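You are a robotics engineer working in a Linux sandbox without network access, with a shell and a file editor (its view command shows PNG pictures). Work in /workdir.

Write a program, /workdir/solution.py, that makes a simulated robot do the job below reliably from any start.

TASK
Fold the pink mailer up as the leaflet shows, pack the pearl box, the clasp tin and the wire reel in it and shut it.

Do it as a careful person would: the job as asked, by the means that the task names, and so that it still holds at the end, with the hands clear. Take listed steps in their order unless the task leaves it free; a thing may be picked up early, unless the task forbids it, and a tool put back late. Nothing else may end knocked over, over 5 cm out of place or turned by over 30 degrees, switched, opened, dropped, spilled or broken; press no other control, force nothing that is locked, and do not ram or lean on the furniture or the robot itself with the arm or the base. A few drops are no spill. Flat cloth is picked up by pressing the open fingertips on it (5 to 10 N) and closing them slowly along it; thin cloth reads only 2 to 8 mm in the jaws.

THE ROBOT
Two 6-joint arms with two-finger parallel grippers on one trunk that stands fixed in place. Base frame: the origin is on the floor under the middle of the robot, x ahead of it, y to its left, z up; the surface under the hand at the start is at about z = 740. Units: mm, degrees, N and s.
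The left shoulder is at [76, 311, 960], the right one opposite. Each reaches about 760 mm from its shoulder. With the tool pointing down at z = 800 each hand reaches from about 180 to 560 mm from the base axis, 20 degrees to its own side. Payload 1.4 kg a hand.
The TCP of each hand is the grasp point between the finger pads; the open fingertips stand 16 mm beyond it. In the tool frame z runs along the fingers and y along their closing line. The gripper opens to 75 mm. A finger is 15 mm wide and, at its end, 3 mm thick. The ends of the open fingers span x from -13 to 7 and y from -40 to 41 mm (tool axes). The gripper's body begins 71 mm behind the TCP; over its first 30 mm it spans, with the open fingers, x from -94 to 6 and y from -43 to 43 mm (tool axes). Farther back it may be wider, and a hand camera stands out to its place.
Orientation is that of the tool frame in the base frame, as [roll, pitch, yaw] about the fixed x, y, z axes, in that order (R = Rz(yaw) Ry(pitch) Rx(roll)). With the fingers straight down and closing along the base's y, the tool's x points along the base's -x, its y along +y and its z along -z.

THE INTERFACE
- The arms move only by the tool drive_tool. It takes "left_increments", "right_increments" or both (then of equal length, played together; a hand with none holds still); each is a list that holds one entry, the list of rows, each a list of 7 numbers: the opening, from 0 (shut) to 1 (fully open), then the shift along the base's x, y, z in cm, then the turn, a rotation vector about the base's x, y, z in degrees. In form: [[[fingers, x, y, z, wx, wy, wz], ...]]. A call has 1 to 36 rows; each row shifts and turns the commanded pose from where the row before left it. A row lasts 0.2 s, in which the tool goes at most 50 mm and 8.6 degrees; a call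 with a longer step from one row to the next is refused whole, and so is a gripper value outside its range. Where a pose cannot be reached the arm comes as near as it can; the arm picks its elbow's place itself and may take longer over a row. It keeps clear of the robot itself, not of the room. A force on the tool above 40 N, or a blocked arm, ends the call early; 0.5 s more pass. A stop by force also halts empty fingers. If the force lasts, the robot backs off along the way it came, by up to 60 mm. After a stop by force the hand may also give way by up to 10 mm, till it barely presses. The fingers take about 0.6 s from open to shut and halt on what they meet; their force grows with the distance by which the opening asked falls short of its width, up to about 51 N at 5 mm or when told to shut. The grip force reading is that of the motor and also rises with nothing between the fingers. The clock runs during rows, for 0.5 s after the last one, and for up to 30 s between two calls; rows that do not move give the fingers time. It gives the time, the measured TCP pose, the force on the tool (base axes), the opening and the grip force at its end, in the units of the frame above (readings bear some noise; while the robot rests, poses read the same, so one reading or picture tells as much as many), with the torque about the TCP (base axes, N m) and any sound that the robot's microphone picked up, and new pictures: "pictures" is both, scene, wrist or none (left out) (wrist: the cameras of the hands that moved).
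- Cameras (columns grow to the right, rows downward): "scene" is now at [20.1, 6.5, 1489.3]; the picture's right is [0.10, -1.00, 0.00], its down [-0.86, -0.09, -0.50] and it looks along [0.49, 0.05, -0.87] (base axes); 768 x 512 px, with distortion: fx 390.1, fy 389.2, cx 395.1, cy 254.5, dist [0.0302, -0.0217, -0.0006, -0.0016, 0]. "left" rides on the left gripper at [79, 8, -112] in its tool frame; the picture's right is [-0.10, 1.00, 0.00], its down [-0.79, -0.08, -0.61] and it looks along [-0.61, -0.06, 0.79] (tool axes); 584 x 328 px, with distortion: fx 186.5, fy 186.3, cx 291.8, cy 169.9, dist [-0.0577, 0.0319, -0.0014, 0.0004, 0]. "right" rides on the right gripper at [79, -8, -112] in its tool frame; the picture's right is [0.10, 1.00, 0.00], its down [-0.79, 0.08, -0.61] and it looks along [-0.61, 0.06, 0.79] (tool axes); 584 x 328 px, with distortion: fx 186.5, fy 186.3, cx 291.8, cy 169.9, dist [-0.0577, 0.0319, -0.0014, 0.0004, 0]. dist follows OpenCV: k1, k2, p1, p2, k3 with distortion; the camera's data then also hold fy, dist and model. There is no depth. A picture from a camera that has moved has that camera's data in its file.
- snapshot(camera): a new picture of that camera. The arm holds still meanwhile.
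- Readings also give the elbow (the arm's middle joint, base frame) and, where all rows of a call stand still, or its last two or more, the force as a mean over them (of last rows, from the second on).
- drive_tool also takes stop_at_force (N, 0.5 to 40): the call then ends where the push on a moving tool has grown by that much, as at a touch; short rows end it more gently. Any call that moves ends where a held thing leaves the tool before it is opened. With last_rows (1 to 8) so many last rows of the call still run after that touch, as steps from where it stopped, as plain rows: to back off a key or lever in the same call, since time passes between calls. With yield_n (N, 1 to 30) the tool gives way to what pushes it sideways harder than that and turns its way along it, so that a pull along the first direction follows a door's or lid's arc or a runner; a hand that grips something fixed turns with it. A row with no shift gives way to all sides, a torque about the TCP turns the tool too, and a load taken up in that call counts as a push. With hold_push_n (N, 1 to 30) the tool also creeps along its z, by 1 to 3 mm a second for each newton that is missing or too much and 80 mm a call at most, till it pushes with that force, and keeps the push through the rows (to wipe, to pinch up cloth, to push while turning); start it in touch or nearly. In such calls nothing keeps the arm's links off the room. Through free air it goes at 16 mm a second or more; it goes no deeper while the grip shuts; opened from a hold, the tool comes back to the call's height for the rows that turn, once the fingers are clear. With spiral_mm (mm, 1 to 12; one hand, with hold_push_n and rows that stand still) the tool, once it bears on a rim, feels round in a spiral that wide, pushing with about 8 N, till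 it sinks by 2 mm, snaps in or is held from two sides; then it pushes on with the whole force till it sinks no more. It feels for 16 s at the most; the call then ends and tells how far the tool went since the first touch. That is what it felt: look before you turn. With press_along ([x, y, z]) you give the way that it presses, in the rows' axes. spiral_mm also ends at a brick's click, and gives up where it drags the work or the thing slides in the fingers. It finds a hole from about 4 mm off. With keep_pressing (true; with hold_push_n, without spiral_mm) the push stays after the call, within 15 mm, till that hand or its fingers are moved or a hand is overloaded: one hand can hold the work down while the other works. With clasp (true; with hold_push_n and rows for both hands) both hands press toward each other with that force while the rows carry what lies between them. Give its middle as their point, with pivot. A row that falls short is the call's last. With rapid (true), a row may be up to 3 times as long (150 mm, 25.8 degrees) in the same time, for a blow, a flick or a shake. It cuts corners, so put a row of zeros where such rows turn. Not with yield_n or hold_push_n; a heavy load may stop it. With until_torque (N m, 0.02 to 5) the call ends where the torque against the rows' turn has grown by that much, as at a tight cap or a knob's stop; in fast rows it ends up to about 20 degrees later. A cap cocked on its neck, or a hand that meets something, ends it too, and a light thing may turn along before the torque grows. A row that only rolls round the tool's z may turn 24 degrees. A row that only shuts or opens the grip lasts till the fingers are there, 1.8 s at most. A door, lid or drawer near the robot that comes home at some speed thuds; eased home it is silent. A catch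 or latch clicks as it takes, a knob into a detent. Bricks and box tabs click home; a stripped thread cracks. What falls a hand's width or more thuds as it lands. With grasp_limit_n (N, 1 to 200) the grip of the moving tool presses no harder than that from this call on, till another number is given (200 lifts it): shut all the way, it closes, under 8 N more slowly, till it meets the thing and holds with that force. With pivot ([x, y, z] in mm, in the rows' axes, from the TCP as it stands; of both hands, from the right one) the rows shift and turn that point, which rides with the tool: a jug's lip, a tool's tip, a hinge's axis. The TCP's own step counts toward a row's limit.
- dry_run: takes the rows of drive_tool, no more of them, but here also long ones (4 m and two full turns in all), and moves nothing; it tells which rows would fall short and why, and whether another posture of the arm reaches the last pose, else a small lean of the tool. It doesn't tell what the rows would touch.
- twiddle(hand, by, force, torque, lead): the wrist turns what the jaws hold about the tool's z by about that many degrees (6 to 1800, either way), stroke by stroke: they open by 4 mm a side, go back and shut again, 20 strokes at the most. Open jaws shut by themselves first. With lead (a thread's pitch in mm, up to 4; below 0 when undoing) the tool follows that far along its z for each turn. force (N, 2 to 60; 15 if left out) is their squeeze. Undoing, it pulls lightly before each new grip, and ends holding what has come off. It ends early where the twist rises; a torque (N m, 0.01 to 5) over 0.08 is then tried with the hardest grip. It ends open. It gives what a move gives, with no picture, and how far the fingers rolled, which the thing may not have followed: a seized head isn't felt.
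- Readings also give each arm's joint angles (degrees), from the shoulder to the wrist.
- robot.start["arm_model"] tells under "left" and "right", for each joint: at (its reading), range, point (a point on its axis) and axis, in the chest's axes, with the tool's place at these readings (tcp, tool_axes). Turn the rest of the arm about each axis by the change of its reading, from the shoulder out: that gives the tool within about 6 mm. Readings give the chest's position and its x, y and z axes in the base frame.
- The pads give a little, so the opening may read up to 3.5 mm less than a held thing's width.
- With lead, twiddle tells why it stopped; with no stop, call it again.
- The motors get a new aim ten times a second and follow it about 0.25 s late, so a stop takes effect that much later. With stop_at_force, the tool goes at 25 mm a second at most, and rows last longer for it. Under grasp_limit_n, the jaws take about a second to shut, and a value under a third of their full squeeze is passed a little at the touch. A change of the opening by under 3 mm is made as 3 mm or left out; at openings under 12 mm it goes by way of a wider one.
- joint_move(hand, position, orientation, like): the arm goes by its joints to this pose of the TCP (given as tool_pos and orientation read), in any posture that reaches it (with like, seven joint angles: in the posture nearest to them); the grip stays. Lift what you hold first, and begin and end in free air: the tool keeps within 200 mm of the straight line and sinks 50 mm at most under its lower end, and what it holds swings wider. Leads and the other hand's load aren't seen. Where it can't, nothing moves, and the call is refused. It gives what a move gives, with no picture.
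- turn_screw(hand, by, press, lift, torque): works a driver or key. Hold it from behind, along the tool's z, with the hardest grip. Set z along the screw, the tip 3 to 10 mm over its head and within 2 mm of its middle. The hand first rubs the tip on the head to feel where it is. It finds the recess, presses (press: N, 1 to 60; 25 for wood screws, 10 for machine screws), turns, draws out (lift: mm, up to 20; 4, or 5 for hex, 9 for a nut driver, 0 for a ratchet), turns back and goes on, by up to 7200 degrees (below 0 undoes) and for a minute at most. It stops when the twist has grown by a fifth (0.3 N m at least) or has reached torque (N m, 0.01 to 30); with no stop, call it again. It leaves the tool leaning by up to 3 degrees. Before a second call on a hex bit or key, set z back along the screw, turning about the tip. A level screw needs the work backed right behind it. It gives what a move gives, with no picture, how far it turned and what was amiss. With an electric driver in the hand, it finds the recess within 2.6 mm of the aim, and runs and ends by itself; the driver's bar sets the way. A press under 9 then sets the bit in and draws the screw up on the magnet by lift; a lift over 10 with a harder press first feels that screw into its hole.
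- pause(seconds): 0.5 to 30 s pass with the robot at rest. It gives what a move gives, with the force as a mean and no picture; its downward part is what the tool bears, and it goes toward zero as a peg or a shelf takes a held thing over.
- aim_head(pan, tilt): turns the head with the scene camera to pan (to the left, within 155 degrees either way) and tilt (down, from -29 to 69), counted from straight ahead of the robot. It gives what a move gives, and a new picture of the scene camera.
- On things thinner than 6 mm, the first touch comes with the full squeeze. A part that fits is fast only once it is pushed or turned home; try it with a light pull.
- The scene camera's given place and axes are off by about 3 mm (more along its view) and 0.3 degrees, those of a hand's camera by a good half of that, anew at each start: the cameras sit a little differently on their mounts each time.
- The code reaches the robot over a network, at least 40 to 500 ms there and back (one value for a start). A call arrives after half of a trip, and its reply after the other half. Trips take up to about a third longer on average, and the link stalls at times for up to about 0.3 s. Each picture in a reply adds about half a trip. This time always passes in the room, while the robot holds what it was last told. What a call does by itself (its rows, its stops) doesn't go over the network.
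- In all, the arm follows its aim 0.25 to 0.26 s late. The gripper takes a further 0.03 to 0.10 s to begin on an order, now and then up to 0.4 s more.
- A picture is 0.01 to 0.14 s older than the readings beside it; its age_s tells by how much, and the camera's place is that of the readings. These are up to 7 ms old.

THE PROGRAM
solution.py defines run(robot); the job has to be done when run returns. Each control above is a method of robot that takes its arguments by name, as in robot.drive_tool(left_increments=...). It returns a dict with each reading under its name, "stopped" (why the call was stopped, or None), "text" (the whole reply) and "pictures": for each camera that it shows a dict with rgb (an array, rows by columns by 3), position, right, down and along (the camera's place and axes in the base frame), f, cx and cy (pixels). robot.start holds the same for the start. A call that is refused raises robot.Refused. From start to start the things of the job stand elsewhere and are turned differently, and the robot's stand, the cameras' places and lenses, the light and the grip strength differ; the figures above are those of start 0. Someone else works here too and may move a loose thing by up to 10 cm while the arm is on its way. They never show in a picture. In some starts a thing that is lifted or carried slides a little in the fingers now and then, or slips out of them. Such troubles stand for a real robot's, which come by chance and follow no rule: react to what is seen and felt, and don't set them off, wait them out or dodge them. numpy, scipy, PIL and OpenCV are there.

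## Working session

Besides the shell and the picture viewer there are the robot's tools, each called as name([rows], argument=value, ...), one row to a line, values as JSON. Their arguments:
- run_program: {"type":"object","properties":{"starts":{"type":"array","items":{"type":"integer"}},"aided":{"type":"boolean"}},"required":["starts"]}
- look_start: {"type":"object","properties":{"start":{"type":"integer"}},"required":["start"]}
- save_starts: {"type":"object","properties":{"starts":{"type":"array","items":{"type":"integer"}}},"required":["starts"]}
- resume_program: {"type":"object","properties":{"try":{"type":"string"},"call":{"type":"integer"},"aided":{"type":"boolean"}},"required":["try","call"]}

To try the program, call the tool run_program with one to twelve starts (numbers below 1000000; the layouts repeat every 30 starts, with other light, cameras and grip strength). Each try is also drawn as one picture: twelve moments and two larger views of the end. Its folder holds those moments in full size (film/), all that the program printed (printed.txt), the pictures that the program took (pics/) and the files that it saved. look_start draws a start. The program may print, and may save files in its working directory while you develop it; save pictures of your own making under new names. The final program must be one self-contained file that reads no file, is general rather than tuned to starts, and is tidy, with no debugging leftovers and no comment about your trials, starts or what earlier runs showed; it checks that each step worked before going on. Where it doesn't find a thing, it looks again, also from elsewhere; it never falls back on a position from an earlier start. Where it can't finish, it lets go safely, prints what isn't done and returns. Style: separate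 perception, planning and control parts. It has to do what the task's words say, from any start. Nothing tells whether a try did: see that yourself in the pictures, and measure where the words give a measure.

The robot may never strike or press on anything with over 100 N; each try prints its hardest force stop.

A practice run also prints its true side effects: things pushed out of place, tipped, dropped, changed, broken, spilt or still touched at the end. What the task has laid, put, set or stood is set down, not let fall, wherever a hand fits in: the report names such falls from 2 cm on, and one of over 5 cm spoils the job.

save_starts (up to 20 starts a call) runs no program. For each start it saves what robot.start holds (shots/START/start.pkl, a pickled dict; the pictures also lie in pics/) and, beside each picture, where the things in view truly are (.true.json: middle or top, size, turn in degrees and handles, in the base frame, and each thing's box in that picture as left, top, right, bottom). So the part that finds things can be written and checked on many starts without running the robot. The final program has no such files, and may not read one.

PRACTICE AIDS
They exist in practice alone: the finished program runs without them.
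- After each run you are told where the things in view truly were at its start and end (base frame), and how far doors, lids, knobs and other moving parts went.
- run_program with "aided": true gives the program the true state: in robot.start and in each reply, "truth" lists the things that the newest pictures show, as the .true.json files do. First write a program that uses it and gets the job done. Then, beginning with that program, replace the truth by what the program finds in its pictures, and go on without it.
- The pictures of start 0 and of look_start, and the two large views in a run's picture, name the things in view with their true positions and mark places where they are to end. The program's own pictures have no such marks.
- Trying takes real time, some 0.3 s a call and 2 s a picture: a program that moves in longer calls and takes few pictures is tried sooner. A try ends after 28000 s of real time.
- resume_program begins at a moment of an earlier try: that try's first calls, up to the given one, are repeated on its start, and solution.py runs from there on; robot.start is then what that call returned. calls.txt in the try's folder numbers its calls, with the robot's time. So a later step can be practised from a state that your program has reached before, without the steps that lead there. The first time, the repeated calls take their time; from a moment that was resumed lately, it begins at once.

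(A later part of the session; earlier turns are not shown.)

```bash
cd /workdir; wc -l src/*.py dev/*.py; cat src/a_geom.py src/b_arm.py src/c_mailer.py
```

```text
   102 src/a_geom.py
   126 src/b_arm.py
   118 src/c_mailer.py
    85 src/d2_calibration.py
   267 src/d_perception.py
   180 src/f_control.py
    38 dev/c1.py
    40 dev/c2.py
    43 dev/c3.py
     9 dev/c4.py
    18 dev/c5.py
     8 dev/c6.py
    13 dev/c7.py
    17 dev/cam.py
    86 dev/clear.py
    19 dev/e1.py
    15 dev/e10.py
    29 dev/e11.py
    19 dev/e12.py
    18 dev/e13.py
    15 dev/e14.py
     6 dev/e15.py
    10 dev/e16.py
     6 dev/e17.py
     6 dev/e18.py
    16 dev/e19.py
    18 dev/e2.py
     8 dev/e20.py
     7 dev/e21.py
    11 dev/e22.py
     9 dev/e23.py
     7 dev/e24.py
     7 dev/e25.py
    19 dev/e26.py
    12 dev/e27.py
     5 dev/e28.py
     5 dev/e29.py
    17 dev/e3.py
    13 dev/e30.py
     7 dev/e31.py
    21 dev/e32.py
     7 dev/e33.py
    12 dev/e34.py
     8 dev/e35.py
     8 dev/e36.py
     9 dev/e37.py
     8 dev/e38.py
     7 dev/e39.py
    16 dev/e4.py
    18 dev/e5.py
    13 dev/e6.py
     9 dev/e7.py
    18 dev/e8.py
     9 dev/e9.py
    44 dev/flat.py
    71 dev/h.py
    28 dev/kin.py
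     6 dev/lay.py
    67 dev/lib0.py
    24 dev/lib1.py
    30 dev/model.py
    14 dev/mont.py
     5 dev/off.py
    50 dev/p0.py
   351 dev/steps.py
    42 dev/t.py
    14 dev/t1.py
     9 dev/t2.py
    21 dev/t3.py
    66 dev/t4.py
    18 dev/t5.py
  2477 total
"""Folds a roll-end mailer from its flat blank, packs three things in it and shuts it.

Parts: geometry and models, perception, planning, control, and the job itself.
Units are mm, degrees and N. The mailer's own frame has X to the right of someone
who faces its front wall, Y towards the lid and Z up from the table.
"""
from dataclasses import dataclass, field, replace
from itertools import product

import cv2
import numpy as np
from scipy.ndimage import map_coordinates
from scipy.optimize import least_squares
from scipy.spatial.transform import Rotation

TABLE_Z = 740.0
LEFT, RIGHT = "left", "right"
SIDES = (LEFT, RIGHT)
SIGN = {LEFT: -1, RIGHT: 1}
OTHER = {LEFT: RIGHT, RIGHT: LEFT}
EX, EY, EZ = np.eye(3)


class Failure(Exception):
    """A step of the job cannot be finished."""


# ======================================================================================
# Geometry
# ======================================================================================

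def vec(*values):
    return np.array(values, float)


def unit(v):
    v = np.asarray(v, float)
    return v / np.linalg.norm(v)


def sin(degrees):
    return np.sin(np.radians(degrees))


def cos(degrees):
    return np.cos(np.radians(degrees))


def wrap(degrees, period=360.0):
    return (degrees + period / 2) % period - period / 2


def turn(rotation_vector):
    """Rotation matrix of a rotation vector in degrees."""
    return cv2.Rodrigues(np.radians(np.asarray(rotation_vector, float)))[0]


def turn_vector(matrix):
    return Rotation.from_matrix(matrix).as_rotvec(degrees=True)


def tool_axes(along, camera_side):
    """Tool orientation with the fingers pointing along a direction and the camera to one side."""
    z = unit(along)
    x = unit(np.asarray(camera_side, float) - z * (z @ camera_side))
    return np.column_stack([x, np.cross(z, x), z])


@dataclass
class Pose:
    p: np.ndarray
    R: np.ndarray = field(default_factory=lambda: np.eye(3))

    def __matmul__(self, other):
        return Pose(self.p + self.R @ other.p, self.R @ other.R)

    def inverse(self):
        return Pose(-self.R.T @ self.p, self.R.T)

    def apply(self, points):
        return np.asarray(points, float) @ self.R.T + self.p

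    def shifted(self, offset):
        return Pose(self.p + offset, self.R)

    def turned(self, rotation_vector, about):
        R = turn(rotation_vector)
        return Pose(about + R @ (self.p - about), R @ self.R)

    def towards(self, other, share):
        return Pose(self.p + share * (other.p - self.p),
                    turn(share * turn_vector(other.R @ self.R.T)) @ self.R)


def on_table(x, y, yaw):
    return Pose(vec(x, y, TABLE_Z), turn(EZ * yaw))


def yaw_of(pose):
    return np.degrees(np.arctan2(pose.R[1, 0], pose.R[0, 0]))


# ======================================================================================
# Model of an arm
# ======================================================================================

JOINT_LOW = vec(-148, -88, 20, -88, 2, -118)
JOINT_HIGH = vec(173, 118, 175, 88, 178, 118)
JOINT_STIFFNESS = vec(80, 80, 80, 10, 10, 10) * 1000 * np.pi / 180    # N mm per degree
JOINT_FRICTION = vec(0.12, 0.37, 0.22, 0.29, 0.27, 0.2)                # degrees of lag
UNSEEN_FLEX = 0.06    # share of a joint's wind-up that lies beyond its motor's reading
UPPER_ARM, FOREARM, WRIST_LINK = 264.0, vec(-60, 0, 245), 74.0
WRIST_TO_TCP = vec(44.2, 0, 166.2)
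TCP_TO_TIP = Pose(vec(3, 0, 15))
FULL_GAP = 75.0


SPHERE = np.array([unit(v) for v in product((-1, 0, 1), repeat=3) if any(v)])
TRUNK = np.array(list(product((-100, 158), (-380, 380), (878, 895))), float)


def padded(points, radius):
    """Points whose convex hull is that of the given ones, grown by a radius."""
    return (np.array(points, float)[:, None] + radius * SPHERE).reshape(-1, 3)


class ArmModel:
    """Kinematics of one arm, as its motors read it and as it truly stands.

    The errors are six joint offsets, the shift and tilt of the arm's foot, and the
    shift and tilt of the hand camera on its mount.
    """

    ERROR_SPREAD = vec(1.2, 2, 2.5, 3, 2, 2, 5, 5, 4, 0.8, 0.8, 1.7, 1.7, 2.2, 0.2, 0.2)

    def __init__(self, side):
        self.sign = SIGN[side]
        self.foot = vec(60, -300 * self.sign, 960)
        self.errors = np.zeros(16)

    def chain(self, q):
        """Points on the six joint axes, the axes, and the TCP's pose."""
        R = turn(EZ * self.sign * q[0])
        shoulder, pitch_axis = self.foot + 20 * R[:, 0], R[:, 1]
        R = R @ turn(EY * q[1])
        elbow = shoulder + UPPER_ARM * R[:, 2]
        R = R @ turn(EY * q[2])
        wrist = elbow + R @ FOREARM
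        R = R @ turn(EY * q[3])
        knuckle, swing_axis = wrist + WRIST_LINK * R[:, 2], self.sign * R[:, 0]
        R = R @ turn(EX * self.sign * (q[4] - 90)) @ turn(EZ * self.sign * q[5])
        points = np.array([self.foot, shoulder, elbow, wrist, knuckle, knuckle])
        axes = np.array([self.sign * EZ, pitch_axis, pitch_axis, pitch_axis, swing_axis,
                         self.sign * R[:, 2]])
        return points, axes, Pose(knuckle + R @ WRIST_TO_TCP, R)

    def read_tcp(self, q):
        return self.chain(q)[2]

    def read_joints(self, tcp):
        """Joint angles for a TCP pose as it is read; a pose too far off gives a straight elbow."""
        knuckle = tcp.p - tcp.R @ WRIST_TO_TCP - self.foot
        heading = np.degrees(np.arctan2(knuckle[1], knuckle[0]))
        plane = turn(EZ * heading)
        along = plane.T @ tcp.R[:, 2]
        pitch = np.degrees(np.arctan2(along[0], along[2])) % 360
        swing = -np.degrees(np.arcsin(np.clip(along[1], -1, 1)))
        wrist = plane.T @ knuckle - 20 * EX - WRIST_LINK * vec(sin(pitch), 0, cos(pitch))
        forearm = np.linalg.norm(FOREARM)
        bend = np.arccos(np.clip((wrist @ wrist - UPPER_ARM ** 2 - forearm ** 2)
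                                 / (2 * UPPER_ARM * forearm), -1, 1))
        shoulder = np.degrees(np.arctan2(wrist[0], wrist[2])
                              - np.arctan2(forearm * np.sin(bend), UPPER_ARM + forearm * np.cos(bend)))
        elbow = np.degrees(bend + np.arctan2(-FOREARM[0], FOREARM[2]))
        roll = (plane @ turn(EY * pitch) @ turn(EX * swing)).T @ tcp.R
        return vec(self.sign * heading, shoulder, elbow, pitch - shoulder - elbow,
                   90 + self.sign * swing, self.sign * np.degrees(np.arctan2(roll[1, 0], roll[0, 0])))

    def footing(self, errors):
        tilt = turn([errors[9], errors[10], 0])
        return Pose(self.foot + errors[6:9] - tilt @ self.foot, tilt)

    def tip(self, q, errors=None):
        """True pose of the point between the fingertips at these joint readings."""
        errors = self.errors if errors is None else errors
        return self.footing(errors) @ self.read_tcp(q + errors[:6]) @ TCP_TO_TIP

    def joints(self, tip):
        """Joint readings at which the fingertips truly have this pose."""
        tcp = self.footing(self.errors).inverse() @ tip @ TCP_TO_TIP.inverse()
        return self.read_joints(tcp) - self.errors[:6]

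    def camera(self, q, mount, errors=None):
        """True pose of the hand camera, whose given pose in the tool's frame is mount."""
        errors = self.errors if errors is None else errors
        true_mount = Pose(mount.p + errors[11:14], mount.R @ turn([errors[14], errors[15], 0]))
        return self.tip(q, errors) @ TCP_TO_TIP.inverse() @ true_mount

    def bodies(self, q, gap, margin):
        """Convex hulls round the two fingers, the gripper's body, and the parts behind it."""
        points, axes, _ = self.chain(q + self.errors[:6])
        _, shoulder, elbow, wrist, knuckle, _ = self.footing(self.errors).apply(points)
        hand = [padded([(x, side * (gap / 2 + y), z) for y, x, z in
                        ((0, 4, 0), (0, -5, 0), (3, 4, 0), (3, -5, 0), (0, 4, -87), (0, -88, -87),
                         (19, 4, -87), (19, -88, -87))], margin) for side in (-1, 1)]
        hand += [padded(list(product((-97, 3), (-46, 46), (-117, -87))), margin),
                 padded([(-47, 0, -130), (-47, 0, -215)], 34 + margin),
                 padded([(0, 0, -150), (76, -8 * self.sign, -138)], 24 + margin)]
        swing_motor = knuckle - self.sign * axes[4] * 85
        return [self.tip(q).apply(part) for part in hand] + [
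            padded(ends, radius + margin) for ends, radius in
            (((knuckle, swing_motor), 40), ((knuckle, wrist), 48), ((wrist, elbow), 58), ((elbow, shoulder), 58))]

    def margin(self, tip):
        """Degrees that the joints have left to their limits at this pose."""
        q = self.joints(tip)
        return min((q - JOINT_LOW).min(), (JOINT_HIGH - q).min())

    def jacobian(self, q, point):
        """Shift of a point on the tool (mm) and turn of the tool per degree of each joint."""
        points, axes, _ = self.chain(q)
        return np.vstack([np.radians(np.cross(axes, point - points)).T, axes.T])

    def wind_up(self, q, force, point):
        """How far the soft joints must be aimed past q to exert this force at this point."""
        return np.degrees(self.jacobian(q, point)[:3].T @ force) / JOINT_STIFFNESS


# ======================================================================================
# Model of the mailer
# ======================================================================================

CARD = 3.0
HALF_WIDTH, HALF_DEPTH, WALL = 98.2, 56.5, 63.0
FRONT, BACK = "front", "back"
END_SIGN = {FRONT: -1, BACK: 1}


@dataclass
class Panel:
    """A panel of the flat blank: it hangs on its parent by a crease and reaches outward from it."""
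    parent: str
    crease: np.ndarray
    outward: np.ndarray
    outline: np.ndarray

    @property
    def axis(self):
        return vec(self.outward[1], -self.outward[0], 0)

    @property
    def length(self):
        return ((self.outline - self.crease) @ self.outward).max()


def blank_panels():
    def panel(parent, crease, outward, outline):
        return Panel(parent, vec(*crease, 0), outward, np.array([(x, y, 0.0) for x, y in outline]))

    def mirrored(half):
        return half + [(-x, y) for x, y in half[::-1]]

    notch = [(11.5 * sin(a), -119.5 + 11.5 * cos(a)) for a in (12, 38, 64, 90)]
    corner = [(60 + 22 * cos(a), 264 + 22 * sin(a)) for a in np.linspace(0, 90, 5)]
    ear = [(95, 59.5), (146.8, 59.5), (146.8, 102), (121, 117), (95, 117.8)]
    panels = {
        "base": panel(None, (0, 0), EY, mirrored([(98.2, -56.5), (98.2, 56.5)])),
        "front wall": panel("base", (0, -56.5), -EY, mirrored(notch + [(95, -119.5), (95, -56.5)])),
        "back wall": panel("base", (0, 56.5), EY, mirrored([(95, 56.5), (95, 119.5)])),
        "lid": panel("back wall", (0, 119.5), EY, mirrored([(87, 119.5), (87, 229)])),
        "tuck": panel("lid", (0, 229), EY, mirrored([(81, 229)] + corner))}
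    for side, sign in SIGN.items():
        for name, parent, crease, outline in (
                ("front ear", "front wall", (95, -88), [(x, -y) for x, y in ear[::-1]]),
                ("back ear", "back wall", (95, 88), ear),
                ("outer wall", "base", (98.2, 0),
                 [(98.2, -58.2), (161.2, -58.2), (161.2, 58.2), (98.2, 58.2)]),
                ("wall top", side + " outer wall", (161.2, 0),
                 [(161.2, -55.5), (168.1, -54.6), (168.1, 54.6), (161.2, 55.5)]),
                ("inner wall", side + " wall top", (168.1, 0),
                 [(168.1, -54.6), (229.7, -52), (229.7, 52), (168.1, 54.6)]),
                ("lid wing", "lid", (87, 190),
                 [(87, 122), (97, 124.5), (107, 130.3), (118, 140), (130, 154.5), (139.3, 170),
                  (139.3, 205.5), (87, 224)])):
            panels[f"{side} {name}"] = panel(parent, (sign * crease[0], crease[1]), sign * EX,
                                             [(sign * x, y) for x, y in outline[::sign]])
    return panels


PANELS = blank_panels()
CREASES = [name for name in PANELS if name != "base"]


@dataclass
class Mailer:
    """Where the mailer lies and how far each crease is folded."""
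    frame: Pose
    angles: dict = field(default_factory=lambda: dict.fromkeys(CREASES, 0.0))

    def folded(self, angles):
        return Mailer(self.frame, {**self.angles, **angles})

    def placed(self, frame):
        return Mailer(frame, self.angles)

    def placements(self):
        """For each panel, the pose that takes its middle plane from the blank to the mailer's frame."""
        poses = {"base": Pose(EZ * CARD / 2)}
        for name in CREASES:
            panel = PANELS[name]
            fold = Pose(np.zeros(3)).turned(panel.axis * self.angles[name], panel.crease)
            poses[name] = poses[panel.parent] @ fold
        return poses

    def corners(self):
        return self.frame.apply(np.vstack([pose.apply(PANELS[name].outline)
                                           for name, pose in self.placements().items()]))


ITEM_HEIGHT = 16.0


@dataclass
class Item:
    """A thing to be packed, the width at which it is gripped, and where it lies.

    Its colour reaches from its top down to the height `coloured_from`.
    """
    name: str
    footprint: np.ndarray
    width: float
    round: bool
    coloured_from: float
    pose: Pose = None

    def corners(self, pose=None):
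        return (pose or self.pose).apply(np.vstack([self.footprint + EZ * z
                                                    for z in (self.coloured_from, ITEM_HEIGHT)]))


def things_to_pack():
    circle = np.array([(cos(a), sin(a), 0) for a in range(0, 360, 20)])
    return [Item("pearl box", np.array(list(product((-35, 35), (-23, 23), [0.0]))), 46, False, 3),
            Item("clasp tin", 22 * circle, 44, True, 6), Item("wire reel", 24 * circle, 48, True, 13)]
```

```bash
cd /workdir; cat src/f_control.py
```

```text
# ======================================================================================
# Control
# ======================================================================================

@dataclass
class Goal:
    """Where the fingertips are to be, how far apart, and the force that they are to exert.

    The force acts at `contact`, a point in the frame of the fingertips.
    """
    pose: Pose
    gap: float = 0.0
    force: np.ndarray = field(default_factory=lambda: np.zeros(3))
    contact: np.ndarray = field(default_factory=lambda: np.zeros(3))

    def towards(self, other, share):
        def mix(a, b):
            return a + share * (np.asarray(b, float) - a)
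        return Goal(self.pose.towards(other.pose, share), other.gap,
                    mix(self.force, other.force), mix(self.contact, other.contact))

    def seen_from(self, frame):
        """This goal, given in a frame, in the coordinates that the frame is given in."""
        return replace(self, pose=frame @ self.pose, force=frame.R @ self.force)


class Hand:
    """State of one arm: what it was last told and what it last read."""

    MOST_LAG, MOST_TWIST = 106.0, 20.5    # aimed farther off than this, an arm counts as blocked

    def __init__(self, side, reply):
        self.side = side
        self.model = ArmModel(side)
        self.read(reply)
        self.aim, self.trim = self.q.copy(), np.zeros(6)
        self.goal = Goal(self.tip, self.gap)

    def read(self, reply):
        orientation = Rotation.from_euler("xyz", reply[self.side + "_orientation"], degrees=True)
        self.tcp = Pose(vec(*reply[self.side + "_tool_pos"]), orientation.as_matrix())
        self.q = self.model.read_joints(self.tcp)
        self.gap = min(reply[self.side + "_finger_gap"], FULL_GAP)
        self.force = -vec(*reply[self.side + "_force"])

    @property
    def tip(self):
        return self.model.tip(self.q - UNSEEN_FLEX * (self.aim - self.q))

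    def forget_aim(self):
        """After a stop the robot goes on from where it stands, not from where it was sent."""
        self.aim = self.q.copy()
        self.trim = np.zeros(6)
        self.goal = Goal(self.tip, self.goal.gap)

    def aim_for(self, goal):
        q = self.model.joints(goal.pose)
        wind_up = (1 + UNSEEN_FLEX) * self.model.wind_up(q, goal.force, goal.pose.apply(goal.contact))
        slack = self.model.read_tcp(q).inverse() @ self.model.read_tcp(q + wind_up)
        wind_up /= max(1.0, np.linalg.norm(slack.p) / self.MOST_LAG,
                       np.linalg.norm(turn_vector(slack.R)) / self.MOST_TWIST)
        return np.clip(q + wind_up, JOINT_LOW + 2, JOINT_HIGH - 2)


class Motion:
    """Moves the two soft arms along goals for their true fingertips."""

    ROW_TIME, MAX_ROWS = 0.2, 36

    def __init__(self, robot):
        self.robot = robot
        self.hands = {side: Hand(side, robot.start) for side in SIDES}
        self.reply = robot.start

    def __getitem__(self, side):
        return self.hands[side]

    def _rows(self, hand, aims):
        """Rows of drive_tool that lead through these (joint aim, gap) pairs."""
        rows, before = [], hand.model.read_tcp(hand.aim)
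        for q, gap in aims:
            after = hand.model.read_tcp(q)
            shift, spin = after.p - before.p, turn_vector(after.R @ before.R.T)
            parts = int(max(np.linalg.norm(shift) / 48, np.linalg.norm(spin) / 8.4)) + 1
            rows += [[float(v) for v in (gap / FULL_GAP, *shift / parts / 10, *spin / parts)]] * parts
            before = after
        return rows

    def _play(self, aims, rest=0, **options):
        rows = {side: self._rows(self[side], aims[side]) for side in aims}
        count = max(len(r) for r in rows.values()) + rest
        for side, r in rows.items():
            r += [[r[-1][0]] + [0.0] * 6] * (count - len(r))
            self[side].aim = aims[side][-1][0]
        for first in range(0, count, self.MAX_ROWS):
            self.reply = self.robot.drive_tool(
                **{side + "_increments": [r[first:first + self.MAX_ROWS]] for side, r in rows.items()},
                **options)
            for hand in self.hands.values():
                hand.read(self.reply)
            if self.reply["stopped"] or "short" in self.reply["text"]:
                for side in SIDES if self.reply["stopped"] else rows:
                    self[side].forget_aim()
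                return False
        return True

    def move(self, paths, speed=120.0, rest=0, keep_trim=False, **options):
        """Leads the hands along straight lines through lists of goals, in step with each other."""
        aims = {side: [] for side in paths}
        for index in range(max(len(goals) for goals in paths.values())):
            legs = {side: (self[side].goal, goals[min(index, len(goals) - 1)])
                    for side, goals in paths.items()}
            length = max(max(np.linalg.norm(b.pose.p - a.pose.p),
                             3 * np.linalg.norm(turn_vector(b.pose.R @ a.pose.R.T)),
                             3 * np.linalg.norm(b.force - a.force)) for a, b in legs.values())
            count = int(length / (speed * self.ROW_TIME)) + 1
            for side, (a, b) in legs.items():
                aims[side] += [(self[side].aim_for(a.towards(b, (k + 1) / count)), b.gap)
                               for k in range(count)]
                self[side].goal = b
        for side, path in aims.items():
            hand, old_trim = self[side], self[side].trim
            if not keep_trim:
                last_leg = path[-1][0] - (path[-3][0] if len(path) > 2 else hand.aim - old_trim)
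                hand.trim = JOINT_FRICTION * np.tanh(last_leg / 0.5)
            aims[side] = [(q + old_trim + (hand.trim - old_trim) * (k + 1) / len(path), gap)
                          for k, (q, gap) in enumerate(path)]
        return self._play(aims, rest, **options)

    def travel(self, goals, **options):
        """Takes the hands through free air to one goal each, joint by joint."""
        for _ in range(3):
            arrived = self._swing(goals, **options)
            astray = [side for side in goals if np.abs(self[side].aim - self[side].q).max() > 1.2]
            for side in astray:
                self[side].forget_aim()
            if not arrived or not astray:
                break
        return arrived

    def _swing(self, goals, **options):
        ends = {side: self[side].aim_for(goal) for side, goal in goals.items()}
        count = int(max(np.linalg.norm((ends[side] - self[side].aim) * vec(1.4, 1.4, 1.3, 1.2, 1, 1))
                        for side in goals) / 7) + 2
        shares = np.linspace(0, 1, count + 1)[1:]
        shares = (shares + shares ** 2 * (3 - 2 * shares)) / 2
        aims = {}
        for side, goal in goals.items():
            hand, way = self[side], ends[side] - self[side].aim
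            hand.goal, hand.trim = goal, JOINT_FRICTION * np.tanh(way / 0.5)
            aims[side] = [(hand.aim + s * (way + hand.trim), goal.gap) for s in shares]
        return self._play(aims, **options)

    def settle(self, *sides, tolerance=1.2, tries=3, ignore=None):
        """Trims the aims till the fingertips are at their goals, but for the direction `ignore`."""
        for _ in range(tries):
            aims = {}
            for side in sides:
                hand = self[side]
                tip, goal = hand.tip, hand.goal.pose
                miss, twist = goal.p - tip.p, turn_vector(goal.R @ tip.R.T)
                if ignore is not None:
                    miss = miss - ignore * (miss @ ignore)
                if np.linalg.norm(miss) > tolerance or np.linalg.norm(twist) > tolerance:
                    step = hand.model.joints(Pose(tip.p + miss, goal.R)) - hand.model.joints(tip)
                    step *= min(1.0, 4.0 / np.abs(step).max())
                    hand.trim = hand.trim + step
                    aims[side] = [(hand.aim + step / 2, hand.goal.gap), (hand.aim + step, hand.goal.gap)]
            if not aims:
                return
            self._play(aims)

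    def set_gap(self, gaps, limit=None):
        """Opens or shuts the fingers where the hands stand, and waits for them."""
        for side, gap in gaps.items():
            self[side].goal = replace(self[side].goal, gap=gap)
        options = {} if limit is None else {"grasp_limit_n": limit}
        self._play({side: [(self[side].aim, gap)] for side, gap in gaps.items()}, rest=3, **options)
```

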